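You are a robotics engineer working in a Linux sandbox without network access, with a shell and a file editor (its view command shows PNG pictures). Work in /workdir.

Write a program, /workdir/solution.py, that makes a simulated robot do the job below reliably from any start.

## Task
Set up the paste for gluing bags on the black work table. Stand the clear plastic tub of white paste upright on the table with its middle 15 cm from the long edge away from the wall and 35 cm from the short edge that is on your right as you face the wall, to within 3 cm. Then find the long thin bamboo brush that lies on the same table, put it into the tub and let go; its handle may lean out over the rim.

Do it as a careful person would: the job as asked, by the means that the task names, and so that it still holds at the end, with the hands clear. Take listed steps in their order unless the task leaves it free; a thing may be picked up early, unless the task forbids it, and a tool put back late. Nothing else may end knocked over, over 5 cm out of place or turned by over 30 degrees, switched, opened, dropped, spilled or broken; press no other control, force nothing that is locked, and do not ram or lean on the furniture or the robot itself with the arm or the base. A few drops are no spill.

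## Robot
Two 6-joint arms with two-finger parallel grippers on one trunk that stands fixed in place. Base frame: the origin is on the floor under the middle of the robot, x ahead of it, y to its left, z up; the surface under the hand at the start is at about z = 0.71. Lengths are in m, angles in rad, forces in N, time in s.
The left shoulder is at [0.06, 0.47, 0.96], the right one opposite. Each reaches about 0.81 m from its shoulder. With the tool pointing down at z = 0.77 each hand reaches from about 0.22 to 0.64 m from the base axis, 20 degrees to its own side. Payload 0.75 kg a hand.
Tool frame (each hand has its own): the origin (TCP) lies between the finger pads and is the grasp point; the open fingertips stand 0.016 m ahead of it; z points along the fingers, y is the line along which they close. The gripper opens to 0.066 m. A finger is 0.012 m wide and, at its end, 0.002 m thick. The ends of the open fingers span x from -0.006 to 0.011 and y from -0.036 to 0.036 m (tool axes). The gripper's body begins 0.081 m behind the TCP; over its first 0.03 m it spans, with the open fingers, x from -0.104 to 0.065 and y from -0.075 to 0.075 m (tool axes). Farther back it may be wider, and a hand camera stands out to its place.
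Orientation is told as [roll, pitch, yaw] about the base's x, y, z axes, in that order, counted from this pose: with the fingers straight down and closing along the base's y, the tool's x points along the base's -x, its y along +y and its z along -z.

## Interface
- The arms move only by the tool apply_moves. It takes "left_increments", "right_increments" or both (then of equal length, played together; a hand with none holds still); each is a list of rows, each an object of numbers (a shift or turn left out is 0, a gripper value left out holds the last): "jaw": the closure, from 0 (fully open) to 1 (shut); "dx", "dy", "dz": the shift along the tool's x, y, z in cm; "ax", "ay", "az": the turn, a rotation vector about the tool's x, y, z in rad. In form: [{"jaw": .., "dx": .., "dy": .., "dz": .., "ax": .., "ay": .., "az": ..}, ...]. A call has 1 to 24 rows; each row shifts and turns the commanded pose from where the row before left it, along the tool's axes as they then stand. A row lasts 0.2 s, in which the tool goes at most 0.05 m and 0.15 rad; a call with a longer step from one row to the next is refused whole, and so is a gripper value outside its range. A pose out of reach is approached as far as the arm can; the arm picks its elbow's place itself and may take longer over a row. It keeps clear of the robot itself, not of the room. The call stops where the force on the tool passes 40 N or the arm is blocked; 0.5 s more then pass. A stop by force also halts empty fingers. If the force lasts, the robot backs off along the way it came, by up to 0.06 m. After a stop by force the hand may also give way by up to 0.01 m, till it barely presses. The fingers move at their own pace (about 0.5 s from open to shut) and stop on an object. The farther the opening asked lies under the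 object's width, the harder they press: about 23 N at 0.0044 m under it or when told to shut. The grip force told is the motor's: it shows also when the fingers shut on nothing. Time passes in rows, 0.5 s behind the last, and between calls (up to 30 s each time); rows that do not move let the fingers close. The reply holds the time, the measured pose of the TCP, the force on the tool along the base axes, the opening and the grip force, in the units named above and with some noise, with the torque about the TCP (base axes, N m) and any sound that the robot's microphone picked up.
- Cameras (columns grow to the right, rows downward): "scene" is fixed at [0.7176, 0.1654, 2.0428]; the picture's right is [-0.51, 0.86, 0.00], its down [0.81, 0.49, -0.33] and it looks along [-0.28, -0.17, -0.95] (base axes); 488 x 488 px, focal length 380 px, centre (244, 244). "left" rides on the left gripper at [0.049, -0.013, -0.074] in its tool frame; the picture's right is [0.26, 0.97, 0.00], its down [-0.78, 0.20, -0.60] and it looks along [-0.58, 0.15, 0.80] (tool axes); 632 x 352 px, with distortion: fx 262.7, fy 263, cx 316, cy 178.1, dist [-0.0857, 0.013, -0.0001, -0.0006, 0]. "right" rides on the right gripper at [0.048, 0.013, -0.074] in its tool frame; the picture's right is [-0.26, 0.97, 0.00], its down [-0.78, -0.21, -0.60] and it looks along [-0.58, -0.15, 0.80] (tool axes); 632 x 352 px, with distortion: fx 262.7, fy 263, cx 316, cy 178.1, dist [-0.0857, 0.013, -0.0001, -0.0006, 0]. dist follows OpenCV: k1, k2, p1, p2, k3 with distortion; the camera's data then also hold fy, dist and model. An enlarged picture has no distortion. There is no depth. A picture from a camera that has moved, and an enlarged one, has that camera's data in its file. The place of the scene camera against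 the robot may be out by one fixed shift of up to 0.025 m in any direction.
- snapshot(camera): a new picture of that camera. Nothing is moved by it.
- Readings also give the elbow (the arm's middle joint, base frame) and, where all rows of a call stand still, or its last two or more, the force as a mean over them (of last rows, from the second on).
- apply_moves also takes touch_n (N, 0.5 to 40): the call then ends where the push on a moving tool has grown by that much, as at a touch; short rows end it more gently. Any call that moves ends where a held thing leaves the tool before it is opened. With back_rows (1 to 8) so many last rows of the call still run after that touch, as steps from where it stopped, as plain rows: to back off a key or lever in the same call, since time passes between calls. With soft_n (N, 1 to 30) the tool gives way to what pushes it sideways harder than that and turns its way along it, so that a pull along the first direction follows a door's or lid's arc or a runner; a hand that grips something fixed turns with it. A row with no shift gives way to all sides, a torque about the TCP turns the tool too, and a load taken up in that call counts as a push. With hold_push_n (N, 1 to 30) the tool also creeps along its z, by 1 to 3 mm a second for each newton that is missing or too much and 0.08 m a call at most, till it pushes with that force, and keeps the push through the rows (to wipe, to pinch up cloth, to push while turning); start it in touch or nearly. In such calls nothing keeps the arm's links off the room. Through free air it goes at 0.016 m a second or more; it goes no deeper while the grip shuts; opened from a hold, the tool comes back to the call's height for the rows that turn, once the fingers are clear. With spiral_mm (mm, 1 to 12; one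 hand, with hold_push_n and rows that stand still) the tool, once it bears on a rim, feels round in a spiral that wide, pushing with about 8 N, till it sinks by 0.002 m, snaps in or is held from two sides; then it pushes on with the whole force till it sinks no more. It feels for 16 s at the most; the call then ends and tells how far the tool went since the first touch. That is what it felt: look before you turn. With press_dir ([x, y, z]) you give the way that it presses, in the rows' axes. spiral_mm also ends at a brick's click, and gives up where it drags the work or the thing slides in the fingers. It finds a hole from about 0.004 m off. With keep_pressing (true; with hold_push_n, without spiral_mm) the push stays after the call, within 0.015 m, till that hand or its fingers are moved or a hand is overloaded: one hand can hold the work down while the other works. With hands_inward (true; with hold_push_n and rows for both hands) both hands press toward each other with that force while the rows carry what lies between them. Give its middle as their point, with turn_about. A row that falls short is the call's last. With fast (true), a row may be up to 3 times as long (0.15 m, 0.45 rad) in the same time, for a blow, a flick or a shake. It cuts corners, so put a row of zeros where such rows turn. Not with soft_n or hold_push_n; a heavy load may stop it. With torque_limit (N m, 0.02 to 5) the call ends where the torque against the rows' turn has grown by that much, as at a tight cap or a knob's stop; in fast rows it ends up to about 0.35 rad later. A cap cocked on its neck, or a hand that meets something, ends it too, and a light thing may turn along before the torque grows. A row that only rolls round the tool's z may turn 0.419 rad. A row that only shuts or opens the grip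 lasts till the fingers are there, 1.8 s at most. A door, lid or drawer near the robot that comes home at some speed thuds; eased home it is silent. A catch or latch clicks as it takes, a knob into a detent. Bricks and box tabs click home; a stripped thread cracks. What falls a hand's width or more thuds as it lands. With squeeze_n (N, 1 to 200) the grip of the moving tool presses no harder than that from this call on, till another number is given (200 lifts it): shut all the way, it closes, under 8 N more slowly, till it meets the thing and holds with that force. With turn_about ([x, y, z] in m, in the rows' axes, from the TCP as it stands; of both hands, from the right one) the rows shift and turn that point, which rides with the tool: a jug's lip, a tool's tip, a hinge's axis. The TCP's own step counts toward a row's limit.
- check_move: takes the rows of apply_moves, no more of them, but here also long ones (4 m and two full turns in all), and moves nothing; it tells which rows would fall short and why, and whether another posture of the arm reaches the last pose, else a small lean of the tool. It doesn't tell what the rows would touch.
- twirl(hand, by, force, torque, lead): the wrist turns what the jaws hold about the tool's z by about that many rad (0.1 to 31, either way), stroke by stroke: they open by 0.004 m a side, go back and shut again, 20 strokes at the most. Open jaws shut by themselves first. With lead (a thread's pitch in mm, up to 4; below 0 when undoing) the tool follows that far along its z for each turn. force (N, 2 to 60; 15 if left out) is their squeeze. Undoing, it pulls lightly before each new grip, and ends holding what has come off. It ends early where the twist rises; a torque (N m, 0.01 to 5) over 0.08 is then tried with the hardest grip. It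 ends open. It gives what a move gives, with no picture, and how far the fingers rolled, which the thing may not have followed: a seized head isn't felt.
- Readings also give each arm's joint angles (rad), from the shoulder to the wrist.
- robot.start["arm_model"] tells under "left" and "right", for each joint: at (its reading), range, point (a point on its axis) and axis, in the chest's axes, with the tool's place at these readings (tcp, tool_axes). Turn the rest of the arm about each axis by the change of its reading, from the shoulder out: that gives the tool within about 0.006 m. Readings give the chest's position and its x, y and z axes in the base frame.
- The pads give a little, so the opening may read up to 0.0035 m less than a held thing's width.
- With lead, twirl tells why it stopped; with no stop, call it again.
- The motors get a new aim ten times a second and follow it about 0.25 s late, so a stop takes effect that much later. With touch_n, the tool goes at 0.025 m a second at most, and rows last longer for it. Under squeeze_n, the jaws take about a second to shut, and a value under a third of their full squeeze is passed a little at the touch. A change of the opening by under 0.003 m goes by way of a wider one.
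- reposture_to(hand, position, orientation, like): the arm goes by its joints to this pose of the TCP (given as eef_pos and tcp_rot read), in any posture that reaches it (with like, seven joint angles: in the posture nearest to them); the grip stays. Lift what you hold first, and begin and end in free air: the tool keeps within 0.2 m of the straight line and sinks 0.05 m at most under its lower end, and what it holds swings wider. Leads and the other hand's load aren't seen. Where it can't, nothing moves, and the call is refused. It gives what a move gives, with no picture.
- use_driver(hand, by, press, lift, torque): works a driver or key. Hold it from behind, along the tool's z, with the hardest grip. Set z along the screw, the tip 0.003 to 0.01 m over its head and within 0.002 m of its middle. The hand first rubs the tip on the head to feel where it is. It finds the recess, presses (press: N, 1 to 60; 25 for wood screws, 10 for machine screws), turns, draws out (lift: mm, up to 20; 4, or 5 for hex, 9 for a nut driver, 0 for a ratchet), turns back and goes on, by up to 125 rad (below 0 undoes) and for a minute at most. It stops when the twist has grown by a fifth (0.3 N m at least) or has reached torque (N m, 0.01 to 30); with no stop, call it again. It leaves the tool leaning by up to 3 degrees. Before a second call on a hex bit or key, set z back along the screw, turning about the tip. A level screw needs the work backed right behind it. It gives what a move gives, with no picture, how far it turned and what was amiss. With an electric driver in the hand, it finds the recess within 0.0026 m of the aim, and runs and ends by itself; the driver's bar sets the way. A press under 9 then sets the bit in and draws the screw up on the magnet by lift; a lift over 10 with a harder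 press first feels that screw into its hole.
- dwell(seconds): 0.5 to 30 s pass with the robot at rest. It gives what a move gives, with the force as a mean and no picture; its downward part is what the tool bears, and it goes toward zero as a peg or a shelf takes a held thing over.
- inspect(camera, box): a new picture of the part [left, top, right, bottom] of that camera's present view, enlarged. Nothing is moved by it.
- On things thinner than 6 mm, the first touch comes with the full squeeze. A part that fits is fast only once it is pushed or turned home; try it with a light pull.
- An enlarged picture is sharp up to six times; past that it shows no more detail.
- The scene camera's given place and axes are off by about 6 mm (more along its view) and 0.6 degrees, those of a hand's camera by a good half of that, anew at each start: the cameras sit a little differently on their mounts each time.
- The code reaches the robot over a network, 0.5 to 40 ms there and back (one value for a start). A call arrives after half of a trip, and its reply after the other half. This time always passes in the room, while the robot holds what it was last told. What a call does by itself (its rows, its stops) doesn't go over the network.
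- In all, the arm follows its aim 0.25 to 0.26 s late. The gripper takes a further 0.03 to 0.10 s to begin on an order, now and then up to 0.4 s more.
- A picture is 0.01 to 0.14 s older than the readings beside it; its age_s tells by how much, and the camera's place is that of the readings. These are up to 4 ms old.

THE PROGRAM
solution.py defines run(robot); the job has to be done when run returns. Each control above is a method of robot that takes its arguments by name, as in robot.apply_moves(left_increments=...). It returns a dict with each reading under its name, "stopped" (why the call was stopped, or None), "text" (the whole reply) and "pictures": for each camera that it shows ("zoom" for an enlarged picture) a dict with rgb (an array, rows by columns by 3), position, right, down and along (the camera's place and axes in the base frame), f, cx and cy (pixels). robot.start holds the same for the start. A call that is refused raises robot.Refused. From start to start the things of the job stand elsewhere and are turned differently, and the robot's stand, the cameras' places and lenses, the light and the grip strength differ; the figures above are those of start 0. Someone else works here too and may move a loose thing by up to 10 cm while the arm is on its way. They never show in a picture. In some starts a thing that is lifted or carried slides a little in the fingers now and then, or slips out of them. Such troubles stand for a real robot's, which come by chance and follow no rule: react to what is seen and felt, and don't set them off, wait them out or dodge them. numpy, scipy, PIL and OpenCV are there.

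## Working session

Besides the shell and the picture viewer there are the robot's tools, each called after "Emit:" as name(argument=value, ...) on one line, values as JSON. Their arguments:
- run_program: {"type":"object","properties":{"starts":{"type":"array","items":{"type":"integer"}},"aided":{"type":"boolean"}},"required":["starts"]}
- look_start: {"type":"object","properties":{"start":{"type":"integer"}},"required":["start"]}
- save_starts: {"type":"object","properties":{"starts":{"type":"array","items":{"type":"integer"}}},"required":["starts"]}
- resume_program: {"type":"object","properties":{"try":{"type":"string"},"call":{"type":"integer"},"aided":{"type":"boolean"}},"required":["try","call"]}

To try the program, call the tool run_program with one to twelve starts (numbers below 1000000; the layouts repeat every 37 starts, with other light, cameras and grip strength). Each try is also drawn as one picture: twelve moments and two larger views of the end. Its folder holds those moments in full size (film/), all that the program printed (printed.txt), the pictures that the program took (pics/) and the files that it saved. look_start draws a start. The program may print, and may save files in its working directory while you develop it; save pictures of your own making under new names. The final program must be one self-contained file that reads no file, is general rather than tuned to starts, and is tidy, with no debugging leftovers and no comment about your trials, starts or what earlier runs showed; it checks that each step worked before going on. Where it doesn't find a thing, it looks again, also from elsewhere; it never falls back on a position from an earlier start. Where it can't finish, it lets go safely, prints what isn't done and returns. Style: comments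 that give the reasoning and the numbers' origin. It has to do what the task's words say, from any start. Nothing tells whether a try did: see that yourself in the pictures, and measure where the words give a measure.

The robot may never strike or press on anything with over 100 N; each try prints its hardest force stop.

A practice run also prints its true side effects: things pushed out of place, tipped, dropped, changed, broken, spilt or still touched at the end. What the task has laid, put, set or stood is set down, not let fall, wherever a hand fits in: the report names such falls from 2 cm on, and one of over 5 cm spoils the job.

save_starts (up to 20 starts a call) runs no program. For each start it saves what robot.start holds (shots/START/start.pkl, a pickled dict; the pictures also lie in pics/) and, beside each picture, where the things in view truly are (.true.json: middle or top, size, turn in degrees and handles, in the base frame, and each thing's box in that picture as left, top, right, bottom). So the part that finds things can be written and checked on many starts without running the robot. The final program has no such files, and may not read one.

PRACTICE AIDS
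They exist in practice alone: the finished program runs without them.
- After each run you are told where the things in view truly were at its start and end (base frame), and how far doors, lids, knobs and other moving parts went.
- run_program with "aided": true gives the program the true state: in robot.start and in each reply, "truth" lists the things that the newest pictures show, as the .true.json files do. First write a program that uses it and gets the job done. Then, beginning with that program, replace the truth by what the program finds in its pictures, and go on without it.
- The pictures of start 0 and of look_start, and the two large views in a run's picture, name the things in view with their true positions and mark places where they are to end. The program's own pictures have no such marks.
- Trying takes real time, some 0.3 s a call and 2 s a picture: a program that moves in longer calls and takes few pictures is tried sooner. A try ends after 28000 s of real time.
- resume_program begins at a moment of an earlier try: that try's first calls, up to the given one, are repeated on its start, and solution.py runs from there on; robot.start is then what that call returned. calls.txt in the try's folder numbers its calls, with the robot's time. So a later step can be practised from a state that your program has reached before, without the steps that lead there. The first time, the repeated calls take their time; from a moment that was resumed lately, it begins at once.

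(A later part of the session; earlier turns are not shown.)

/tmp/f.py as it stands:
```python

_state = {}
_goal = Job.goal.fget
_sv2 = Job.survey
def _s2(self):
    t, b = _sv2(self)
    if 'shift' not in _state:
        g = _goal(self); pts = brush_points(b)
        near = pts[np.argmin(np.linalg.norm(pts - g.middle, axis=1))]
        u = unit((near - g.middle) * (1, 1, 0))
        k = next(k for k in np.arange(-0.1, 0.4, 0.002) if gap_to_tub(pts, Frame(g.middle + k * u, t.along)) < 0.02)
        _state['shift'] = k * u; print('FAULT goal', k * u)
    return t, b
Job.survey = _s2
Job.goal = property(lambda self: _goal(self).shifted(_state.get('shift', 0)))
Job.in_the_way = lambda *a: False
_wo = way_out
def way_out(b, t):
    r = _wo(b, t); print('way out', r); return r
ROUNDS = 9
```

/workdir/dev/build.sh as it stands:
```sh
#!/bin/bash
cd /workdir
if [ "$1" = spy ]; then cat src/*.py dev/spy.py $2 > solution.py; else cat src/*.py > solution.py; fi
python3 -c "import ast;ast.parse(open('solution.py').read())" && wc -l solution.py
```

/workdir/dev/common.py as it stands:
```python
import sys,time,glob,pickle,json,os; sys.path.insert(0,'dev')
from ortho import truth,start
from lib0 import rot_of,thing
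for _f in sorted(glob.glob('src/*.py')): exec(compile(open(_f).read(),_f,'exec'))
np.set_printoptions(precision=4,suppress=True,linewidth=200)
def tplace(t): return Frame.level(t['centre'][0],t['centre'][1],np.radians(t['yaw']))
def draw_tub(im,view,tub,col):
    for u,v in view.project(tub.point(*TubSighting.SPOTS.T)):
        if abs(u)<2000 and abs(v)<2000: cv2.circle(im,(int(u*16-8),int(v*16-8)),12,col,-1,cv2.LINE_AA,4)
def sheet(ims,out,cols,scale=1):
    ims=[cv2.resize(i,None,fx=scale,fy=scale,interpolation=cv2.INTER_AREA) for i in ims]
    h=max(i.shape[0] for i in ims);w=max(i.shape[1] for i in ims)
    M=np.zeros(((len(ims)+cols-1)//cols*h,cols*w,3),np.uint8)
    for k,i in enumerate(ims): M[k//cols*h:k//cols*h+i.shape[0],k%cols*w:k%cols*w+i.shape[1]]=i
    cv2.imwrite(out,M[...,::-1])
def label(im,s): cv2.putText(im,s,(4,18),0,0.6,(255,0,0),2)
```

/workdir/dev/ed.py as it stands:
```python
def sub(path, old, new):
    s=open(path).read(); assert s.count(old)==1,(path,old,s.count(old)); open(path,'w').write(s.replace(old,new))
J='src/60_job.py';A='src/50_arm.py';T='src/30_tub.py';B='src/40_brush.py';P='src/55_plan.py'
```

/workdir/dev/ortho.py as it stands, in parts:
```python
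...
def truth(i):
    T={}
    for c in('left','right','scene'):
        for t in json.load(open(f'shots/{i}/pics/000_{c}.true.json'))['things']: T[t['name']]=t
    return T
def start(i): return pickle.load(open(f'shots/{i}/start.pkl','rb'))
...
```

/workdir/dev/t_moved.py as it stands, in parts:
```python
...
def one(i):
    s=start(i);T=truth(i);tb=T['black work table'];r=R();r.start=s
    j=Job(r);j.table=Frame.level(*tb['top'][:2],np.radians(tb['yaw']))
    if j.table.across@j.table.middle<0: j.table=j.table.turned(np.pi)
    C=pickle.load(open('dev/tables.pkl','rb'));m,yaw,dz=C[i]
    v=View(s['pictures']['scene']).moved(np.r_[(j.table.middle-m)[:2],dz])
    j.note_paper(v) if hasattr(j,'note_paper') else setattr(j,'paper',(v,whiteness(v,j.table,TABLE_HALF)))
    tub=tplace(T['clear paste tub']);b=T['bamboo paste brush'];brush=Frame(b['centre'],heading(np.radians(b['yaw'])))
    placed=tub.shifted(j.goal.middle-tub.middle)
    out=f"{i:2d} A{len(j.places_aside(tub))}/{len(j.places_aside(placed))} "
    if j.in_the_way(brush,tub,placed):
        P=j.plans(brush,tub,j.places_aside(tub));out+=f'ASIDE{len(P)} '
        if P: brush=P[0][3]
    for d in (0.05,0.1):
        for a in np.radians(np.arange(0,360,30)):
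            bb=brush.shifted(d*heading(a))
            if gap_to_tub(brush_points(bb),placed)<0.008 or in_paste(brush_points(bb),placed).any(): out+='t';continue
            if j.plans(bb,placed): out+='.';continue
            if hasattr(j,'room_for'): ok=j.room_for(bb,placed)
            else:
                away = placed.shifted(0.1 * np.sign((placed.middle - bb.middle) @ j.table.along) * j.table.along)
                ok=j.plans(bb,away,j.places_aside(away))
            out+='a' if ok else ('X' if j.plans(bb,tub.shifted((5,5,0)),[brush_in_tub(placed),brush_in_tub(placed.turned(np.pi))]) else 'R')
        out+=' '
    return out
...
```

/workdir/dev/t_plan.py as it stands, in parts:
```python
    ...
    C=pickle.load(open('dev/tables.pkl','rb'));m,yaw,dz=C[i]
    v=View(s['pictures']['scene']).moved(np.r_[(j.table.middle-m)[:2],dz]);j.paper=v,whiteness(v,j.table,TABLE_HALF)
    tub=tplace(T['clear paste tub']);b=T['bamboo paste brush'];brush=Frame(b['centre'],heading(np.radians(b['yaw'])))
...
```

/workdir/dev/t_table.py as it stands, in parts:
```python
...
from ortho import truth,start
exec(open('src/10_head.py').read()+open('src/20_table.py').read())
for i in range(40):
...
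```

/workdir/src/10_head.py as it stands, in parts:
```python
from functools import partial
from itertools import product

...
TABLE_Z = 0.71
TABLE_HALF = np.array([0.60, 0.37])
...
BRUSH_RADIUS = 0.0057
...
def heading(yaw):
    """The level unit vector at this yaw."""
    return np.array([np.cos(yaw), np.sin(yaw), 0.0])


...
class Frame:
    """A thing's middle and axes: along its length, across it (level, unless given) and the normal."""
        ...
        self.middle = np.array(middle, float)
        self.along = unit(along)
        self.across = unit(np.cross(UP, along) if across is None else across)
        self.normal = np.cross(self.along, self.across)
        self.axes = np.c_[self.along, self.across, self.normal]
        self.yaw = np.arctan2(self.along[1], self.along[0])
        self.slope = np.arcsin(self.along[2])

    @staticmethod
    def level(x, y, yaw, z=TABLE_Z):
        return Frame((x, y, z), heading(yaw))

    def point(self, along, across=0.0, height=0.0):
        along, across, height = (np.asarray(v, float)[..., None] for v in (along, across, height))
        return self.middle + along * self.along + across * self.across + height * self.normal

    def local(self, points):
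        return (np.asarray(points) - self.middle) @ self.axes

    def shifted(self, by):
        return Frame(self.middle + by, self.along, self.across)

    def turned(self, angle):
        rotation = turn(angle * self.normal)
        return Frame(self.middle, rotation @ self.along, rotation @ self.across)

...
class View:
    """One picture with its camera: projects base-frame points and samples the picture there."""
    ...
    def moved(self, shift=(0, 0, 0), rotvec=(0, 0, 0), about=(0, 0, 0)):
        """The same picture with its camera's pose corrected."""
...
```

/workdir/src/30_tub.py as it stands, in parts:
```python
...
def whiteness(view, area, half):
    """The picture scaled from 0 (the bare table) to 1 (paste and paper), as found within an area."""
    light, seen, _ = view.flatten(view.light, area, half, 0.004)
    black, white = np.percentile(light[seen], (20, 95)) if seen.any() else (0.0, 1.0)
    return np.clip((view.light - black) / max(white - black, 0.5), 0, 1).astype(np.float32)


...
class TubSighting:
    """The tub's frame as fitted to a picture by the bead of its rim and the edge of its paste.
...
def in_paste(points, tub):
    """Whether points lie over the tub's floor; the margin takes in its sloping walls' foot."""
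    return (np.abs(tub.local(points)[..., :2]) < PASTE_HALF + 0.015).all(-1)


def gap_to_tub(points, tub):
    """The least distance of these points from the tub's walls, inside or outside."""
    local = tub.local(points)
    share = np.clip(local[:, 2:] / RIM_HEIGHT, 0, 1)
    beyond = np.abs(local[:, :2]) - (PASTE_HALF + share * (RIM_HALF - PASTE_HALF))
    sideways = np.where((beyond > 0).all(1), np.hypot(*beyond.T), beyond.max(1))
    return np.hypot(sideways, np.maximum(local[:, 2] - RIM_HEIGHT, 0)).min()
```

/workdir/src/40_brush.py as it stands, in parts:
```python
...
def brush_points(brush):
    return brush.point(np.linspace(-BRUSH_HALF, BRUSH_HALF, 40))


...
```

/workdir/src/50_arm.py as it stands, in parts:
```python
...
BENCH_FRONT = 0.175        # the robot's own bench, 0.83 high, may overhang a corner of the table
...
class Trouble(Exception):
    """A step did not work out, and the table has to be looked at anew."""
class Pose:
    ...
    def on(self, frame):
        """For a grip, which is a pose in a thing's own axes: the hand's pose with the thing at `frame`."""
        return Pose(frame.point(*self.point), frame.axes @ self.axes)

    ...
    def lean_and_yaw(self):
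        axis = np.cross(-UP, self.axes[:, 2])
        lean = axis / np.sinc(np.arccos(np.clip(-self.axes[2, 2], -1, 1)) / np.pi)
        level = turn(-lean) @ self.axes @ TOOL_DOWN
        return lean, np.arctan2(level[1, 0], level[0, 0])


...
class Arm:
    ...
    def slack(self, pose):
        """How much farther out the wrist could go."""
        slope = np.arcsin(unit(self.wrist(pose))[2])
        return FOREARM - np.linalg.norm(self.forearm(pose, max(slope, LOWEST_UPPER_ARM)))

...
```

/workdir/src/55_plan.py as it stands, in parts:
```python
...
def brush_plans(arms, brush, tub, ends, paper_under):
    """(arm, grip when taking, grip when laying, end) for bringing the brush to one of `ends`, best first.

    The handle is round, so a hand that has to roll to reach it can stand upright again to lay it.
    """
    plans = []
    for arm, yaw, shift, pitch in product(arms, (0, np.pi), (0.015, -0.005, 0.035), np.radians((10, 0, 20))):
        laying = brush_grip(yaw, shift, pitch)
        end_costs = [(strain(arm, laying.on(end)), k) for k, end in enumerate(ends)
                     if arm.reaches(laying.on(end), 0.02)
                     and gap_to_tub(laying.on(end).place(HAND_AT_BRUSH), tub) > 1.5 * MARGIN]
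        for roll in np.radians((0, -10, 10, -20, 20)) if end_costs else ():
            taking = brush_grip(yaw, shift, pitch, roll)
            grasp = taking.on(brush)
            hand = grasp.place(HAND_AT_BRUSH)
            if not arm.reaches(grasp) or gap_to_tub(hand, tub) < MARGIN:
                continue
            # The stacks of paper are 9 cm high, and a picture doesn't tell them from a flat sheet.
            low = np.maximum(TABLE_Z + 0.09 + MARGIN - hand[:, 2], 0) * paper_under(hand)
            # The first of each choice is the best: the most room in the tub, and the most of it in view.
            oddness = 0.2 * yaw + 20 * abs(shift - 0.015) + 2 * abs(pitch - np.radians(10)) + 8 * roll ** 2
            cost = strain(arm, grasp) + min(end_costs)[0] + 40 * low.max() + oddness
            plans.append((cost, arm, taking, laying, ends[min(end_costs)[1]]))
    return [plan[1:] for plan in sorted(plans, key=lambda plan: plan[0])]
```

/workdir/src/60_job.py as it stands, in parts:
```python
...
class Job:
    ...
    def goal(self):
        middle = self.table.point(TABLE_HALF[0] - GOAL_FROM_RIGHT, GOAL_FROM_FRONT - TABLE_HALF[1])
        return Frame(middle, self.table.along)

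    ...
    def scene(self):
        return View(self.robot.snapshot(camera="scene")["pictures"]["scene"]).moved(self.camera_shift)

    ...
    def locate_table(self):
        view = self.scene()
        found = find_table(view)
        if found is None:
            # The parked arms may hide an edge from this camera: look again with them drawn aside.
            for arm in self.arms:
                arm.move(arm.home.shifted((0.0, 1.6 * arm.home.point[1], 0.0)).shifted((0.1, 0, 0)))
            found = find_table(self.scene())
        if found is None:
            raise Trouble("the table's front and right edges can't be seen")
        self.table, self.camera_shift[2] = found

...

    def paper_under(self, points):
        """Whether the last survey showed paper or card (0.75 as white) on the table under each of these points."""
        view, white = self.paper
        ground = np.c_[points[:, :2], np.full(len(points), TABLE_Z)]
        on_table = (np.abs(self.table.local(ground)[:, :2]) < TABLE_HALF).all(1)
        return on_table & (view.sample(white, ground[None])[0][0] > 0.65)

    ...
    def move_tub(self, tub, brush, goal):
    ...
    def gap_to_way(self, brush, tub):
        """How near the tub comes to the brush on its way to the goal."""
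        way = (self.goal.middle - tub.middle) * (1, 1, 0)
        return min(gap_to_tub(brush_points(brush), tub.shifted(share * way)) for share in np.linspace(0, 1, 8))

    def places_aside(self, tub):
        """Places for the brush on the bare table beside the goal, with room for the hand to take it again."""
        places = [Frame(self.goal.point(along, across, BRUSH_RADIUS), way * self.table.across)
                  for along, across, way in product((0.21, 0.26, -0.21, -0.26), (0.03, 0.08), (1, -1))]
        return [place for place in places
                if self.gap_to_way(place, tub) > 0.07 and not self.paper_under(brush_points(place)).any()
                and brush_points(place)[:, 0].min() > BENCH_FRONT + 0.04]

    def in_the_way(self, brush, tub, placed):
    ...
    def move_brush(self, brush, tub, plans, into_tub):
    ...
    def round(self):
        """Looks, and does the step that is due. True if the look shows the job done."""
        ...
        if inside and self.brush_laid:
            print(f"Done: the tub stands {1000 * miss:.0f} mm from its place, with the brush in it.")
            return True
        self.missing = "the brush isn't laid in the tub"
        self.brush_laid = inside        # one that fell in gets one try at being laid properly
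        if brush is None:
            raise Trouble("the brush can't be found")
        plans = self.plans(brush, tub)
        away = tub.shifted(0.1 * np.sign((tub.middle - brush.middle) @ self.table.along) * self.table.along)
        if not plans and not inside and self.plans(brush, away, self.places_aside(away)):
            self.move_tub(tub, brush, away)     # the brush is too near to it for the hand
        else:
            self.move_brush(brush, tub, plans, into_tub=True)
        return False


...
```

```bash
cd /workdir; cp -r src /tmp/src_before_aside; cat > /tmp/e.py <<'EOF'
exec(open('dev/ed.py').read())
sub(J,'''        view = self.scene()
        self.paper = view, whiteness(view, self.table, TABLE_HALF)
''','''        view = self.scene()
        self.note_paper(view)
''')
sub(J,'''    def paper_under(self, points):
''','''    def note_paper(self, view):
        # What is narrower than 5 pixels (2 cm) is the brush, the tub's rim or a speck of paste.
        white = whiteness(view, self.table, TABLE_HALF)
        self.paper = view, cv2.morphologyEx(white, cv2.MORPH_OPEN, np.ones((5, 5), np.uint8))

    def paper_under(self, points):
''')
sub(J,'''        """Places for the brush on the bare table beside the goal, with room for the hand to take it again."""
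        places = [Frame(self.goal.point(along, across, BRUSH_RADIUS), way * self.table.across)
                  for along, across, way in product((0.21, 0.26, -0.21, -0.26), (0.03, 0.08), (1, -1))]
        return [place for place in places
                if self.gap_to_way(place, tub) > 0.07 and not self.paper_under(brush_points(place)).any()
                and brush_points(place)[:, 0].min() > BENCH_FRONT + 0.04]
''','''        """Up to eight places for the brush beside the goal, with room for the hand to take it again.

        Straight across the table it needs the least room beside the tub, so those places come first.
        """
        places = (Frame.level(*self.goal.point(along, across)[:2], self.table.yaw + yaw + half, TABLE_Z + BRUSH_RADIUS)
                  for yaw, across, along, half in product(np.radians((90, 60, 120, 30, 150, 0)), (0.03, 0.08, -0.03),
                                                          (0.21, 0.26, -0.21, -0.26, -0.32), (0, np.pi)))
        free = (place for place in places if self.is_bare(brush_points(place)) and self.gap_to_way(place, tub) > 0.07)
        return list(islice(free, 8))

    def is_bare(self, points):
        """Whether these points are all over the bare table, and out from under the robot's bench."""
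        return ((np.abs(self.table.local(points)[:, :2]) < TABLE_HALF - 0.01).all()
                and points[:, 0].min() > BENCH_FRONT + 0.04 and not self.paper_under(points).any())
''')
sub('src/10_head.py','from itertools import product','from itertools import islice, product')
sub(J,'''    @staticmethod
    def check_hold(''','''    def room_for(self, brush, tub):
        """A frame 10 cm on, to which the tub could go so that a hand gets at the brush beside it, or None."""
        shifts = (0.1 * heading(self.table.yaw + k * np.pi / 4) for k in range(8))
        for away in sorted(map(tub.shifted, shifts), key=lambda away: -gap_to_tub(brush_points(brush), away)):
            # Where the tub's own paste shows white, there is no paper.
            floor = away.point(*TubSighting.EDGE.T)
            if (self.is_bare(floor[~in_paste(floor, tub)]) and (away.middle - tub.middle) @ (tub.middle - brush.middle) > 0
                    and self.plans(brush, away, self.places_aside(away))):
                return away
        return None

    def free_brush(self, brush, tub):
        """For a brush that no grip brings into the tub: lays it at a handier place, or takes the tub off it."""
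        plans = self.plans(brush, tub, self.places_aside(tub))
        if plans:
            self.move_brush(brush, tub, plans, into_tub=False)
            return
        away = self.room_for(brush, tub)
        if away is None:
            raise Trouble("no hand can reach the brush")
        self.move_tub(tub, brush, away)

    @staticmethod
    def check_hold(''')
sub(J,'''        away = tub.shifted(0.1 * np.sign((tub.middle - brush.middle) @ self.table.along) * self.table.along)
        if not plans and not inside and self.plans(brush, away, self.places_aside(away)):
            self.move_tub(tub, brush, away)     # the brush is too near to it for the hand
        else:
            self.move_brush(brush, tub, plans, into_tub=True)
''','''        if plans or inside:
            self.move_brush(brush, tub, plans, into_tub=True)
        else:
            self.free_brush(brush, tub)
''')
sub(P,'product(arms, (0, np.pi), (0.015, -0.005, 0.035), np.radians((10, 0, 20))):','product(arms, (0, np.pi), (0.015, -0.005, 0.035, -0.04), np.radians((10, 0, 20, -12))):')
sub(P,'np.radians((0, -10, 10, -20, 20))','np.radians((0, -10, 10, -20, 20, -30, 30))')
EOF
python3 /tmp/e.py; python3 - <<'EOF'
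s=open('/workdir/dev/t_moved.py').read()
s=s.replace("            if hasattr(j,'room_for'): ok","            if j.plans(bb,placed,j.places_aside(placed)): out+='s';continue\n            if hasattr(j,'room_for'): ok")
open('/workdir/dev/t_moved.py','w').write(s)
s=open('/workdir/dev/t_plan.py').read()
s=s.replace("j.paper=v,whiteness(v,j.table,TABLE_HALF)","j.note_paper(v)")
open('/workdir/dev/t_plan.py','w').write(s)
EOF
time python3 dev/t_moved.py; python3 dev/t_plan.py > /tmp/plan_new.txt; mv src /tmp/src_new; cp -r /tmp/src_before_aside src; sed 's/j.note_paper(v)/j.paper=v,whiteness(v,j.table,TABLE_HALF)/' dev/t_plan.py > /tmp/tp.py; python3 /tmp/tp.py > /tmp/plan_old.txt; rm -r src; mv /tmp/src_new src; paste -d'\n' /tmp/plan_old.txt /tmp/plan_new.txt
```

```text
 0 A8/8 ............ ............ 
 1 A8/8 ASIDE198 ............ ............ 
 2 A8/8 ............ ...sX....... 
 3 A8/8 ............ ....sttt.... 
 4 A8/8 ............ ....tt...... 
 5 A8/8 ............ ............ 
 6 A8/8 ............ .....ttt.... 
 7 A8/8 ...tt....... ...ttt...... 
 8 A8/8 ..sXX....... ..tttX...... 
 9 A8/8 ...sa....... ..ttta...... 
10 A8/8 .aa......... .tta.s...... 
11 A8/8 ............ ............ 
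12 A8/8 ............ ....s....... 
13 A8/8 ............ ............ 
14 A8/8 ............ ............ 
15 A8/8 ............ ............ 
16 A8/8 ............ ............ 
17 A8/8 ............ .....tt..... 
18 A8/8 ............ .....tt..... 
19 A8/8 ............ ............ 
20 A8/8 ............ ............ 
21 A8/8 ............ ............ 
22 A8/8 ............ ............ 
23 A8/8 ..ttt....... ...ttt...... 
24 A8/8 ............ ............ 
25 A8/8 ............ ....sst..... 
26 A8/8 ............ ............ 
27 A8/8 ............ ..ttta...... 
28 A8/8 ............ ............ 
29 A8/8 ............ ..saa....... 
30 A8/8 ............ ....s.t..... 
31 A8/8 ............ ............ 
32 A8/8 ............ ............ 
33 A8/8 ............ ............ 
34 A8/8 ............ ...ta....... 
35 A8/8 ............ ............ 
36 A8/8 ............ ...tt....... 
 0 l left 0.000 | y-90 gap 0.189 A4/4 r yaw 180 sh 0.01 p 10 r  0 slack 0.145 0.274 0.136 tw 0.5 0.8 end -90 n75 0.1
 0 l left 0.000 | y-90 gap 0.189 A8/8 r yaw   0 sh 0.01 p 10 r  0 slack 0.145 0.089 0.140 tw -2.6 0.8 end  90 n124 0.2
 1 l left 0.000 | y-90 gap 0.056 A8/8 ASIDE 82 [ 0.47 -0.31] 58 r yaw   0 sh 0.01 p  0 r  0 slack 0.106 0.205 0.128 tw -0.7 -0.4 end   0 n82 0.3
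 1 l left 0.000 | y-90 gap 0.056 A8/8 ASIDE 198 [ 0.52 -0.31] 89 r yaw   0 sh 0.01 p 10 r  0 slack 0.128 0.205 0.115 tw -0.8 -0.4 end   0 n198 0.3
 2 r left 0.000 | y-90 gap 0.126 A4/4 r yaw 180 sh 0.01 p 10 r  0 slack 0.128 0.271 0.100 tw -0.3 0.7 end -90 n30 0.1
 2 r left 0.000 | y-90 gap 0.126 A8/8 r yaw 180 sh 0.01 p 10 r  0 slack 0.128 0.271 0.100 tw -0.3 0.7 end -90 n53 0.1
 3 r left 0.000 | y-90 gap 0.069 A6/6 r yaw 180 sh 0.01 p 10 r-10 slack 0.072 0.031 0.100 tw -1.6 0.7 end -90 n50 0.1
 3 r left 0.000 | y-90 gap 0.069 A8/8 r yaw  -0 sh 0.01 p 10 r-10 slack 0.072 0.048 0.105 tw 1.5 0.7 end  90 n62 0.1
 4 l left 0.000 | y-90 gap 0.060 A2/2 r yaw 180 sh 0.01 p 10 r  0 slack 0.134 0.145 0.100 tw 1.5 0.7 end -90 n84 0.1
 4 l left 0.000 | y-90 gap 0.060 A8/8 r yaw   0 sh 0.01 p 10 r  0 slack 0.134 0.140 0.105 tw -1.6 0.7 end  90 n138 0.2
 5 l left 0.000 | y-90 gap 0.162 A0/0 r yaw   0 sh 0.01 p 10 r  0 slack 0.139 0.247 0.067 tw 0.0 0.7 end  90 n44 0.1
 5 l left 0.000 | y-90 gap 0.162 A8/8 r yaw   0 sh 0.01 p 10 r  0 slack 0.139 0.247 0.067 tw 0.0 0.7 end  90 n69 0.1
 6 l left 0.000 | y-90 gap 0.082 A6/6 r yaw 180 sh 0.01 p 10 r-10 slack 0.060 0.012 0.101 tw -1.7 0.7 end -90 n44 0.1
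 6 l left 0.000 | y-90 gap 0.082 A8/8 r yaw  -0 sh 0.01 p 10 r-10 slack 0.060 0.041 0.105 tw 1.5 0.7 end  90 n53 0.1
 7 r left 0.000 | y-90 gap 0.045 A0/0 r yaw   0 sh 0.01 p  0 r  0 slack 0.153 0.151 0.114 tw 1.6 0.8 end  90 n84 0.1
 7 r left 0.000 | y-90 gap 0.045 A8/8 r yaw   0 sh 0.01 p 10 r  0 slack 0.149 0.151 0.140 tw 1.7 0.8 end  90 n140 0.2
 8 r left 0.000 | y-90 gap 0.077 A8/8 r yaw 180 sh 0.01 p 10 r  0 slack 0.140 0.261 0.100 tw -0.6 0.7 end -90 n44 0.1
 8 r left 0.000 | y-90 gap 0.077 A8/8 r yaw   0 sh 0.01 p 10 r  0 slack 0.140 0.087 0.105 tw 2.5 0.7 end  90 n61 0.1
 9 r left 0.000 | y-90 gap 0.078 A8/8 r yaw 180 sh 0.01 p 10 r-10 slack 0.080 0.217 0.099 tw -0.1 0.9 end -90 n18 0.1
 9 r left 0.000 | y-90 gap 0.078 A8/8 r yaw 180 sh 0.01 p 10 r-10 slack 0.080 0.217 0.099 tw -0.1 0.9 end -90 n36 0.1
10 l left 0.000 | y-135 gap 0.091 A2/2 r yaw 180 sh 0.01 p 10 r  0 slack 0.191 0.189 0.055 tw -1.6 -0.1 end-135 n39 0.1
10 l left 0.000 | y-135 gap 0.091 A8/8 r yaw   0 sh 0.01 p 10 r  0 slack 0.191 0.217 0.061 tw 1.6 -0.1 end  45 n53 0.1
11 l left 0.000 | y-90 gap 0.160 A8/8 r yaw  -0 sh 0.01 p 10 r-10 slack 0.059 0.053 0.105 tw 1.3 0.7 end  90 n52 0.1
11 l left 0.000 | y-90 gap 0.160 A8/8 r yaw  -0 sh 0.01 p 10 r-10 slack 0.059 0.053 0.105 tw 1.3 0.7 end  90 n70 0.1
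12 r left 0.000 | y-90 gap 0.133 A4/4 r yaw 180 sh 0.01 p 10 r  0 slack 0.091 0.228 0.100 tw -0.3 0.7 end -90 n42 0.1
12 r left 0.000 | y-90 gap 0.133 A8/8 r yaw 180 sh 0.01 p 10 r  0 slack 0.091 0.228 0.100 tw -0.3 0.7 end -90 n74 0.1
13 l left 0.000 | y-90 gap 0.170 A4/4 r yaw   0 sh 0.01 p 10 r  0 slack 0.116 0.204 0.105 tw -0.6 0.7 end  90 n75 0.1
13 l left 0.000 | y-90 gap 0.170 A8/8 r yaw   0 sh 0.01 p 10 r  0 slack 0.116 0.204 0.105 tw -0.6 0.7 end  90 n114 0.2
14 r left 0.000 | y-90 gap 0.225 A8/8 r yaw   0 sh 0.01 p  0 r  0 slack 0.133 0.269 0.077 tw 0.3 0.7 end  90 n44 0.1
14 r left 0.000 | y-90 gap 0.225 A8/8 r yaw   0 sh 0.01 p 10 r  0 slack 0.161 0.269 0.105 tw 0.3 0.7 end  90 n79 0.1
15 r left 0.000 | y-90 gap 0.188 A8/8 r yaw 180 sh 0.01 p 10 r  0 slack 0.063 0.203 0.067 tw -0.2 0.8 end -90 n39 0.1
15 r left 0.000 | y-90 gap 0.188 A8/8 r yaw 180 sh 0.01 p 10 r  0 slack 0.063 0.203 0.067 tw -0.2 0.8 end -90 n73 0.1
16 l left 0.000 | y-90 gap 0.173 A4/4 r yaw 180 sh 0.01 p 10 r  0 slack 0.154 0.297 0.067 tw -0.2 0.8 end -90 n45 0.1
16 l left 0.000 | y-90 gap 0.173 A8/8 r yaw 180 sh 0.01 p 10 r  0 slack 0.154 0.297 0.067 tw -0.2 0.8 end -90 n87 0.1
17 l left 0.000 | y-90 gap 0.083 A6/6 r yaw 180 sh 0.01 p 10 r-10 slack 0.068 0.040 0.101 tw -1.5 0.7 end -90 n54 0.1
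17 l left 0.000 | y-90 gap 0.083 A8/8 r yaw  -0 sh 0.01 p 10 r-10 slack 0.068 0.035 0.106 tw 1.6 0.7 end  90 n78 0.1
18 r left 0.000 | y-90 gap 0.092 A6/6 r yaw 180 sh 0.01 p 10 r 10 slack 0.085 0.066 0.100 tw 1.4 0.7 end -90 n62 0.1
18 r left 0.000 | y-90 gap 0.092 A8/8 r yaw   0 sh 0.01 p 10 r  0 slack 0.053 0.048 0.105 tw -1.7 0.7 end  90 n88 0.2
19 l left 0.000 | y-90 gap 0.227 A8/8 r yaw 180 sh 0.01 p 10 r  0 slack 0.107 0.253 0.066 tw -0.1 0.8 end -90 n45 0.1
19 l left 0.000 | y-90 gap 0.227 A8/8 r yaw 180 sh 0.01 p 10 r  0 slack 0.107 0.253 0.066 tw -0.1 0.8 end -90 n84 0.2
20 r left 0.000 | y-90 gap 0.133 A4/4 r yaw   0 sh 0.01 p  0 r  0 slack 0.207 0.268 0.114 tw -0.7 0.8 end  90 n72 0.1
20 r left 0.000 | y-90 gap 0.133 A8/8 r yaw   0 sh 0.01 p 10 r  0 slack 0.214 0.268 0.141 tw -0.8 0.8 end  90 n129 0.2
21 r left 0.000 | y-90 gap 0.185 A4/4 r yaw   0 sh 0.01 p  0 r  0 slack 0.106 0.238 0.079 tw 0.3 0.8 end  90 n47 0.1
21 r left 0.000 | y-90 gap 0.185 A8/8 r yaw   0 sh 0.01 p 10 r  0 slack 0.135 0.238 0.104 tw 0.3 0.9 end  90 n82 0.2
22 r left 0.000 | y-90 gap 0.216 A6/6 r yaw 180 sh 0.01 p 10 r  0 slack 0.126 0.265 0.101 tw 0.3 0.7 end -90 n55 0.1
22 r left 0.000 | y-90 gap 0.216 A8/8 r yaw 180 sh 0.01 p 10 r  0 slack 0.126 0.265 0.101 tw 0.3 0.7 end -90 n105 0.2
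23 l left 0.000 | y-90 gap 0.044 A2/2 r yaw 180 sh 0.01 p 10 r  0 slack 0.113 0.192 0.136 tw -0.9 0.8 end -90 n88 0.1
23 l left 0.000 | y-90 gap 0.044 A8/8 r yaw   0 sh 0.01 p 10 r  0 slack 0.113 0.074 0.140 tw 2.2 0.8 end  90 n127 0.2
24 l left 0.000 | y-90 gap 0.134 A4/4 r yaw 180 sh 0.01 p 10 r 10 slack 0.064 0.087 0.101 tw 1.1 0.7 end -90 n56 0.1
24 l left 0.000 | y-90 gap 0.134 A8/8 r yaw   0 sh 0.01 p 10 r 10 slack 0.064 0.005 0.105 tw -2.0 0.7 end  90 n90 0.1
25 r left 0.000 | y-90 gap 0.107 A0/0 r yaw   0 sh 0.01 p 10 r  0 slack 0.076 0.125 0.105 tw 1.1 0.7 end  90 n66 0.1
25 r left 0.000 | y-90 gap 0.107 A8/8 r yaw   0 sh 0.01 p 10 r  0 slack 0.076 0.125 0.105 tw 1.1 0.7 end  90 n76 0.2
26 r left 0.000 | y-90 gap 0.142 A4/4 r yaw  -0 sh 0.01 p 10 r-10 slack 0.055 0.051 0.105 tw 1.3 0.7 end  90 n50 0.1
26 r left 0.000 | y-90 gap 0.142 A8/8 r yaw  -0 sh 0.01 p 10 r-10 slack 0.055 0.051 0.105 tw 1.3 0.7 end  90 n68 0.1
27 l left 0.000 | y-90 gap 0.082 A8/8 r yaw 180 sh 0.01 p 10 r  0 slack 0.025 0.156 0.063 tw -0.4 0.7 end -90 n19 0.1
27 l left 0.000 | y-90 gap 0.082 A8/8 r yaw 180 sh 0.01 p  0 r  0 slack 0.058 0.156 0.087 tw -0.4 0.7 end -90 n38 0.1
28 l left 0.000 | y-90 gap 0.144 A4/8 r yaw 180 sh 0.01 p 10 r  0 slack 0.168 0.293 0.100 tw -0.6 0.7 end -90 n85 0.1
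28 l left 0.000 | y-90 gap 0.144 A8/8 r yaw   0 sh 0.01 p 10 r  0 slack 0.168 0.120 0.105 tw 2.5 0.7 end  90 n131 0.2
29 l left 0.000 | y-90 gap 0.120 A4/4 r yaw 180 sh 0.01 p 10 r  0 slack 0.157 0.295 0.101 tw -0.3 0.7 end -90 n29 0.1
29 l left 0.000 | y-90 gap 0.120 A8/8 r yaw 180 sh 0.01 p 10 r  0 slack 0.157 0.295 0.101 tw -0.3 0.7 end -90 n50 0.1
30 r left 0.000 | y-90 gap 0.102 A0/0 r yaw 180 sh 0.01 p 10 r-10 slack 0.071 0.009 0.100 tw -1.8 0.9 end -90 n52 0.1
30 r left 0.000 | y-90 gap 0.102 A8/8 r yaw  -0 sh 0.01 p 10 r-10 slack 0.071 0.063 0.104 tw 1.3 0.9 end  90 n66 0.1
31 r left 0.000 | y-90 gap 0.169 A4/4 r yaw   0 sh 0.01 p  0 r  0 slack 0.128 0.267 0.077 tw -0.1 0.7 end  90 n41 0.1
31 r left 0.000 | y-90 gap 0.169 A8/8 r yaw   0 sh 0.01 p 10 r  0 slack 0.157 0.267 0.105 tw -0.1 0.7 end  90 n66 0.1
32 l left 0.019 | y-90 gap 0.118 A0/0 r yaw   0 sh 0.01 p  0 r  0 slack 0.125 0.219 0.079 tw 0.8 0.8 end  90 n74 0.1
32 l left 0.019 | y-90 gap 0.118 A8/8 r yaw   0 sh 0.01 p 10 r  0 slack 0.145 0.219 0.104 tw 0.8 0.9 end  90 n136 0.2
33 l left 0.000 | y-90 gap 0.141 A6/6 r yaw   0 sh 0.01 p 10 r  0 slack 0.076 0.120 0.067 tw 1.1 0.7 end  90 n78 0.1
33 l left 0.000 | y-90 gap 0.141 A8/8 r yaw   0 sh 0.01 p 10 r  0 slack 0.076 0.120 0.067 tw 1.1 0.7 end  90 n102 0.2
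34 l left 0.000 | y-90 gap 0.103 A8/8 r yaw   0 sh 0.01 p 10 r  0 slack 0.182 0.289 0.105 tw -0.5 0.7 end  90 n29 0.1
34 l left 0.000 | y-90 gap 0.103 A8/8 r yaw   0 sh 0.01 p 10 r  0 slack 0.182 0.289 0.105 tw -0.5 0.7 end  90 n42 0.1
35 r left 0.000 | y-90 gap 0.143 A4/4 r yaw   0 sh 0.01 p  0 r  0 slack 0.128 0.269 0.113 tw -0.0 0.8 end  90 n37 0.1
35 r left 0.000 | y-90 gap 0.143 A8/8 r yaw   0 sh 0.01 p 10 r  0 slack 0.158 0.269 0.140 tw -0.0 0.8 end  90 n55 0.1
36 r left 0.000 | y-90 gap 0.100 A8/8 r yaw 180 sh 0.01 p 10 r  0 slack 0.139 0.281 0.136 tw -0.3 0.8 end -90 n31 0.1
36 r left 0.000 | y-90 gap 0.100 A8/8 r yaw 180 sh 0.01 p 10 r  0 slack 0.139 0.281 0.136 tw -0.3 0.8 end -90 n51 0.1
real	0m32.544s
user	0m57.543s
sys	0m0.311s
```

```bash
cd /workdir; cat > /tmp/t.py <<'EOF'
exec(open('dev/common.py').read())
class R: pass
for i,d,a in ((8,0.05,90),(8,0.05,120),(2,0.1,120),(8,0.1,150)):
    s=start(i);T=truth(i);tb=T['black work table'];r=R();r.start=s
    j=Job(r);j.table=Frame.level(*tb['top'][:2],np.radians(tb['yaw']))
    if j.table.across@j.table.middle<0: j.table=j.table.turned(np.pi)
    C=pickle.load(open('dev/tables.pkl','rb'));m,yaw,dz=C[i]
    v=View(s['pictures']['scene']).moved(np.r_[(j.table.middle-m)[:2],dz]);j.note_paper(v)
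    tub=tplace(T['clear paste tub']);b=T['bamboo paste brush'];brush=Frame(b['centre'],heading(np.radians(b['yaw']))).shifted(d*heading(np.radians(a)))
    placed=tub.shifted(j.goal.middle-tub.middle)
    print(i,'tub0',tub.middle,'goal',placed.middle,'brush',brush.middle,b['yaw'])
    for k in range(8):
        away=placed.shifted(0.1*heading(j.table.yaw+k*np.pi/4));floor=away.point(*TubSighting.EDGE.T)
        print('  ',away.middle[:2],round(gap_to_tub(brush_points(brush),away),3),j.is_bare(floor[~in_paste(floor,placed)]),len(j.plans(brush,away,j.places_aside(away))))
EOF
python3 /tmp/t.py
```

```text
8 tub0 [0.318 0.103 0.71 ] goal [ 0.39 -0.1   0.71] brush [ 0.425 -0.212  0.715] 174.0
   [ 0.39 -0.2 ] 0.001 True 10
   [ 0.4607 -0.1707] 0.002 True 1
   [ 0.49 -0.1 ] 0.038 False 2
   [ 0.4607 -0.0293] 0.105 False 124
   [ 0.39 -0.  ] 0.127 False 145
   [ 0.3193 -0.0293] 0.094 False 163
   [ 0.29 -0.1 ] 0.023 False 140
   [ 0.3193 -0.1707] 0.001 True 42
8 tub0 [0.318 0.103 0.71 ] goal [ 0.39 -0.1   0.71] brush [ 0.4    -0.2187  0.715 ] 174.0
   [ 0.39 -0.2 ] 0.002 True 5
   [ 0.4607 -0.1707] 0.0 True 0
   [ 0.49 -0.1 ] 0.047 False 27
   [ 0.4607 -0.0293] 0.114 False 121
   [ 0.39 -0.  ] 0.136 False 161
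   [ 0.3193 -0.0293] 0.1 False 146
   [ 0.29 -0.1 ] 0.03 False 84
   [ 0.3193 -0.1707] 0.0 True 20
2 tub0 [0.364 0.035 0.71 ] goal [ 0.39 -0.1   0.71] brush [ 0.406  -0.2134  0.715 ] -172.0
   [ 0.39 -0.2 ] 0.002 True 5
   [ 0.4607 -0.1707] 0.001 True 8
   [ 0.49 -0.1 ] 0.02 False 26
   [ 0.4607 -0.0293] 0.093 False 94
   [0.39 0.  ] 0.132 False 112
   [ 0.3193 -0.0293] 0.113 False 97
   [ 0.29 -0.1 ] 0.047 False 64
   [ 0.3193 -0.1707] 0.0 True 15
8 tub0 [0.318 0.103 0.71 ] goal [ 0.39 -0.1   0.71] brush [ 0.3384 -0.212   0.715 ] 174.0
   [ 0.39 -0.2 ] 0.0 True 11
   [ 0.4607 -0.1707] 0.002 True 55
   [ 0.49 -0.1 ] 0.047 False 122
   [ 0.4607 -0.0293] 0.114 False 154
   [ 0.39 -0.  ] 0.136 False 136
   [ 0.3193 -0.0293] 0.099 False 115
   [ 0.29 -0.1 ] 0.026 False 4
   [ 0.3193 -0.1707] 0.0 True 22
```

```bash
cd /workdir; cp /tmp/f.py dev/f_goal.py; cat > dev/f_odd.py <<'EOF'

_bp = brush_plans
_first = {'n': 0}
_tk = Job.take_brush
def _take(self, brush, plans):
    def kind(p):
        lean, yaw = p[1].lean_and_yaw()
        return round(np.degrees(lean[0])), round(-np.degrees(lean[1])), round((p[1].point + p[1].axes[:, 2] * 0.0103)[0], 3)
    if _first['n'] < 2:
        _first['n'] += 1
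        if abs(np.sin(brush.yaw)) > 0.7:
            ps = [p for p in plans if abs(kind(p)[0]) == 30 and p[0].slack(p[1].on(brush)) > p[0].slack(p[2].on(brush))]
        else:
            ps = [p for p in plans if kind(p)[1] == -12]
        plans = ps or plans
    print('PLAN', kind(plans[0]), round(plans[0][1].lean_and_yaw()[1], 1))
    return _tk(self, brush, plans)
Job.take_brush = _take
EOF
dev/build.sh spy dev/f_odd.py
```

```text
1406 solution.py
```

Emit:
run_program(starts=[3,6,11,17,26,27,30,9], aided=true)

```text
start 3: the program ran to its end; ended at 125 s after 95 calls; force stops 0; side effects: none; picture: runs/016_start3/film.png
truly, at the start (base frame, m): clear paste tub middle [0.327, 0.095, 0.745], turned -90.0 degrees; black work table top [0.61, 0.15, 0.71], turned -90.0 degrees; bamboo paste brush middle [0.556, -0.231, 0.715], turned 111.0 degrees; yellow card former middle [0.598, 0.142, 0.711], turned 0.0 degrees; unfinished paper bag middle [0.598, 0.015, 0.712], its own corners [[0.594, -0.05, 0.716], [0.602, -0.05, 0.716], [0.703, 0.15, 0.711], [0.493, 0.15, 0.711]], 85% lying open
truly, at the end (base frame, m): clear paste tub middle [0.39, -0.101, 0.745], turned -90.0 degrees; black work table top [0.61, 0.15, 0.71], turned -90.0 degrees; bamboo paste brush middle [0.381, -0.151, 0.766], turned 89.0 degrees
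#0 start | T [0.327, 0.095, 0.745] y-90 t0 z0.71 | B [0.556, -0.231, 0.715] y111 t0 z0.709
PLAN (-30, 20, np.float64(0.015)) -0.0
Looking again: the brush isn't in the right hand.
PLAN (-30, 20, np.float64(0.015)) -0.0
Looking again: the brush isn't in the right hand.
PLAN (-10, 10, np.float64(0.015)) -0.0
Done: the tub stands 1 mm from its place, with the brush in it.

start 6: the program ran to its end; ended at 119 s after 89 calls; force stops 0; side effects: none; picture: runs/016_start6/film.png
truly, at the start (base frame, m): clear paste tub middle [0.338, 0.23, 0.745], turned -90.0 degrees; black work table top [0.609, 0.15, 0.71], turned -90.0 degrees; bamboo paste brush middle [0.564, -0.216, 0.715], turned 109.0 degrees; yellow card former middle [0.598, 0.143, 0.711], turned 0.0 degrees; unfinished paper bag middle [0.598, 0.015, 0.712], its own corners [[0.594, -0.05, 0.716], [0.602, -0.05, 0.716], [0.703, 0.15, 0.711], [0.493, 0.15, 0.711]], 85% lying open
truly, at the end (base frame, m): clear paste tub middle [0.39, -0.095, 0.745], turned -93.0 degrees; black work table top [0.609, 0.15, 0.71], turned -90.0 degrees; bamboo paste brush middle [0.392, -0.145, 0.766], turned 88.0 degrees
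#0 start | T [0.338, 0.23, 0.745] y-90 t0 z0.71 | B [0.564, -0.216, 0.715] y109 t0 z0.709
PLAN (-30, 20, np.float64(0.015)) -0.0
Looking again: the right arm stopped: stopped in row 4 (right hand): the held thing left the tool; the command
PLAN (-30, 20, np.float64(0.015)) -0.0
Looking again: the right arm stopped: stopped in row 4 (right hand): the held thing left the tool; the command
PLAN (-10, 10, np.float64(0.015)) -0.0
Done: the tub stands 3 mm from its place, with the brush in it.

start 11: the program ran to its end; ended at 122 s after 89 calls; force stops 0; side effects: none; picture: runs/016_start11/film.png
truly, at the start (base frame, m): clear paste tub middle [0.352, 0.197, 0.745], turned -90.0 degrees; black work table top [0.61, 0.15, 0.71], turned -90.0 degrees; bamboo paste brush middle [0.603, -0.303, 0.715], turned 91.0 degrees; yellow card former middle [0.598, 0.142, 0.711], turned 0.0 degrees; unfinished paper bag middle [0.598, 0.015, 0.712], its own corners [[0.594, -0.05, 0.716], [0.602, -0.05, 0.716], [0.703, 0.15, 0.711], [0.493, 0.15, 0.711]], 85% lying open
truly, at the end (base frame, m): clear paste tub middle [0.39, -0.105, 0.745], turned -91.0 degrees; black work table top [0.61, 0.15, 0.71], turned -90.0 degrees; bamboo paste brush middle [0.381, -0.155, 0.767], turned 88.0 degrees
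#0 start | T [0.352, 0.197, 0.745] y-90 t0 z0.71 | B [0.603, -0.303, 0.715] y91 t0 z0.709
PLAN (-30, 20, np.float64(0.015)) -0.0
Looking again: the brush isn't in the right hand.
PLAN (-30, 0, np.float64(0.015)) 0.0
Looking again: the brush isn't in the right hand.
PLAN (-10, 10, np.float64(0.015)) -0.0
Done: the tub stands 6 mm from its place, with the brush in it.

start 17: the program ran to its end; ended at 74 s after 57 calls; force stops 0; side effects: none; picture: runs/016_start17/film.png
truly, at the start (base frame, m): clear paste tub middle [0.376, 0.117, 0.745], turned -90.0 degrees; black work table top [0.609, 0.15, 0.71], turned -90.0 degrees; bamboo paste brush middle [0.574, -0.266, 0.715], turned 113.0 degrees; unfinished paper bag middle [0.598, 0.015, 0.712], its own corners [[0.594, -0.05, 0.716], [0.602, -0.05, 0.716], [0.703, 0.15, 0.711], [0.493, 0.15, 0.711]], 85% lying open; yellow card former middle [0.598, 0.143, 0.711], turned 0.0 degrees
truly, at the end (base frame, m): clear paste tub middle [0.39, -0.106, 0.745], turned -90.0 degrees; black work table top [0.609, 0.15, 0.71], turned -90.0 degrees; bamboo paste brush middle [0.384, -0.155, 0.767], turned 89.0 degrees
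#0 start | T [0.376, 0.117, 0.745] y-90 t0 z0.71 | B [0.574, -0.266, 0.715] y113 t0 z0.709
PLAN (-30, 10, np.float64(0.015)) -0.0
Done: the tub stands 9 mm from its place, with the brush in it.

start 26: the program ran to its end; ended at 75 s after 55 calls; force stops 0; side effects: none; picture: runs/016_start26/film.png
truly, at the start (base frame, m): clear paste tub middle [0.358, 0.095, 0.745], turned -90.0 degrees; black work table top [0.61, 0.15, 0.71], turned -90.0 degrees; bamboo paste brush middle [0.592, -0.257, 0.716], turned 94.0 degrees; unfinished paper bag middle [0.598, 0.015, 0.712], its own corners [[0.594, -0.05, 0.716], [0.602, -0.05, 0.716], [0.703, 0.15, 0.711], [0.493, 0.15, 0.711]], 85% lying open
truly, at the end (base frame, m): clear paste tub middle [0.39, -0.104, 0.745], turned -90.0 degrees; black work table top [0.61, 0.15, 0.71], turned -90.0 degrees; bamboo paste brush middle [0.39, -0.153, 0.767], turned 87.0 degrees
#0 start | T [0.358, 0.095, 0.745] y-90 t0 z0.71 | B [0.592, -0.257, 0.716] y94 t6 z0.709
PLAN (-30, 0, np.float64(0.015)) 0.0
Done: the tub stands 4 mm from its place, with the brush in it.

start 27: the program ran to its end; ended at 147 s after 110 calls; force stops 0; side effects: none; picture: runs/016_start27/film.png
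truly, at the start (base frame, m): clear paste tub middle [0.349, 0.213, 0.745], turned -90.0 degrees; black work table top [0.609, 0.2, 0.71], turned -90.0 degrees; bamboo paste brush middle [0.529, -0.194, 0.715], turned -171.0 degrees; yellow card former middle [0.598, 0.193, 0.711], turned 0.0 degrees; unfinished paper bag middle [0.598, 0.065, 0.712], its own corners [[0.594, 0.0, 0.716], [0.602, 0.0, 0.716], [0.703, 0.2, 0.711], [0.493, 0.2, 0.711]], 85% lying open
truly, at the end (base frame, m): clear paste tub middle [0.397, -0.046, 0.745], turned -90.0 degrees; black work table top [0.609, 0.2, 0.71], turned -90.0 degrees; bamboo paste brush middle [0.387, 0.004, 0.766], turned -85.0 degrees
#0 start | T [0.349, 0.213, 0.745] y-90 t0 z0.71 | B [0.529, -0.194, 0.715] y-171 t0 z0.709
PLAN (-10, -12, np.float64(0.015)) 3.1
Looking again: the tub isn't where it was.
PLAN (0, -12, np.float64(0.015)) 3.1
Looking again: the tub isn't where it was.
PLAN (0, 10, np.float64(0.015)) 3.1
Done: the tub stands 7 mm from its place, with the brush in it.

start 30: the program ran to its end; ended at 121 s after 90 calls; force stops 0; side effects: none; picture: runs/016_start30/film.png
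truly, at the start (base frame, m): clear paste tub middle [0.382, 0.055, 0.745], turned -90.0 degrees; black work table top [0.66, 0.1, 0.71], turned -90.0 degrees; bamboo paste brush middle [0.595, -0.323, 0.715], turned 91.0 degrees; yellow card former middle [0.648, 0.093, 0.711], turned 0.0 degrees; unfinished paper bag middle [0.648, -0.035, 0.712], its own corners [[0.644, -0.1, 0.716], [0.652, -0.1, 0.716], [0.753, 0.1, 0.711], [0.543, 0.1, 0.711]], 85% lying open
truly, at the end (base frame, m): clear paste tub middle [0.446, -0.157, 0.745], turned -91.0 degrees; black work table top [0.66, 0.1, 0.71], turned -90.0 degrees; bamboo paste brush middle [0.43, -0.206, 0.767], turned 87.0 degrees
#0 start | T [0.382, 0.055, 0.745] y-90 t0 z0.71 | B [0.595, -0.323, 0.715] y91 t0 z0.709
PLAN (-30, 0, np.float64(0.015)) 0.0
Looking again: the brush isn't in the right hand.
PLAN (-30, 0, np.float64(0.015)) 0.0
Looking again: the brush isn't in the right hand.
PLAN (-10, 10, np.float64(0.015)) -0.0
Done: the tub stands 7 mm from its place, with the brush in it.

start 9: the program ran to its end; ended at 147 s after 116 calls; force stops 0; side effects: none; picture: runs/016_start9/film.png
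truly, at the start (base frame, m): clear paste tub middle [0.401, 0.092, 0.745], turned -90.0 degrees; black work table top [0.66, 0.1, 0.71], turned -90.0 degrees; bamboo paste brush middle [0.518, -0.3, 0.715], turned -171.0 degrees; yellow card former middle [0.648, 0.092, 0.711], turned 0.0 degrees; unfinished paper bag middle [0.648, -0.035, 0.712], its own corners [[0.644, -0.1, 0.716], [0.652, -0.1, 0.716], [0.753, 0.1, 0.711], [0.543, 0.1, 0.711]], 85% lying open
truly, at the end (base frame, m): clear paste tub middle [0.442, -0.153, 0.745], turned -89.0 degrees; black work table top [0.66, 0.1, 0.71], turned -90.0 degrees; bamboo paste brush middle [0.439, -0.104, 0.766], turned -90.0 degrees
#0 start | T [0.401, 0.092, 0.745] y-90 t0 z0.71 | B [0.518, -0.3, 0.715] y-171 t0 z0.709
PLAN (-10, -12, np.float64(0.015)) 3.1
Looking again: the brush isn't where it was.
PLAN (0, -12, np.float64(0.015)) 3.1
Looking again: the tub isn't where it was.
PLAN (0, 10, np.float64(0.015)) 3.1
Looking again: the right arm stopped: stopped in row 9 (right hand): the held thing left the tool; the command
PLAN (0, 10, np.float64(0.015)) 3.1
Done: the tub stands 4 mm from its place, with the brush in it.
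```

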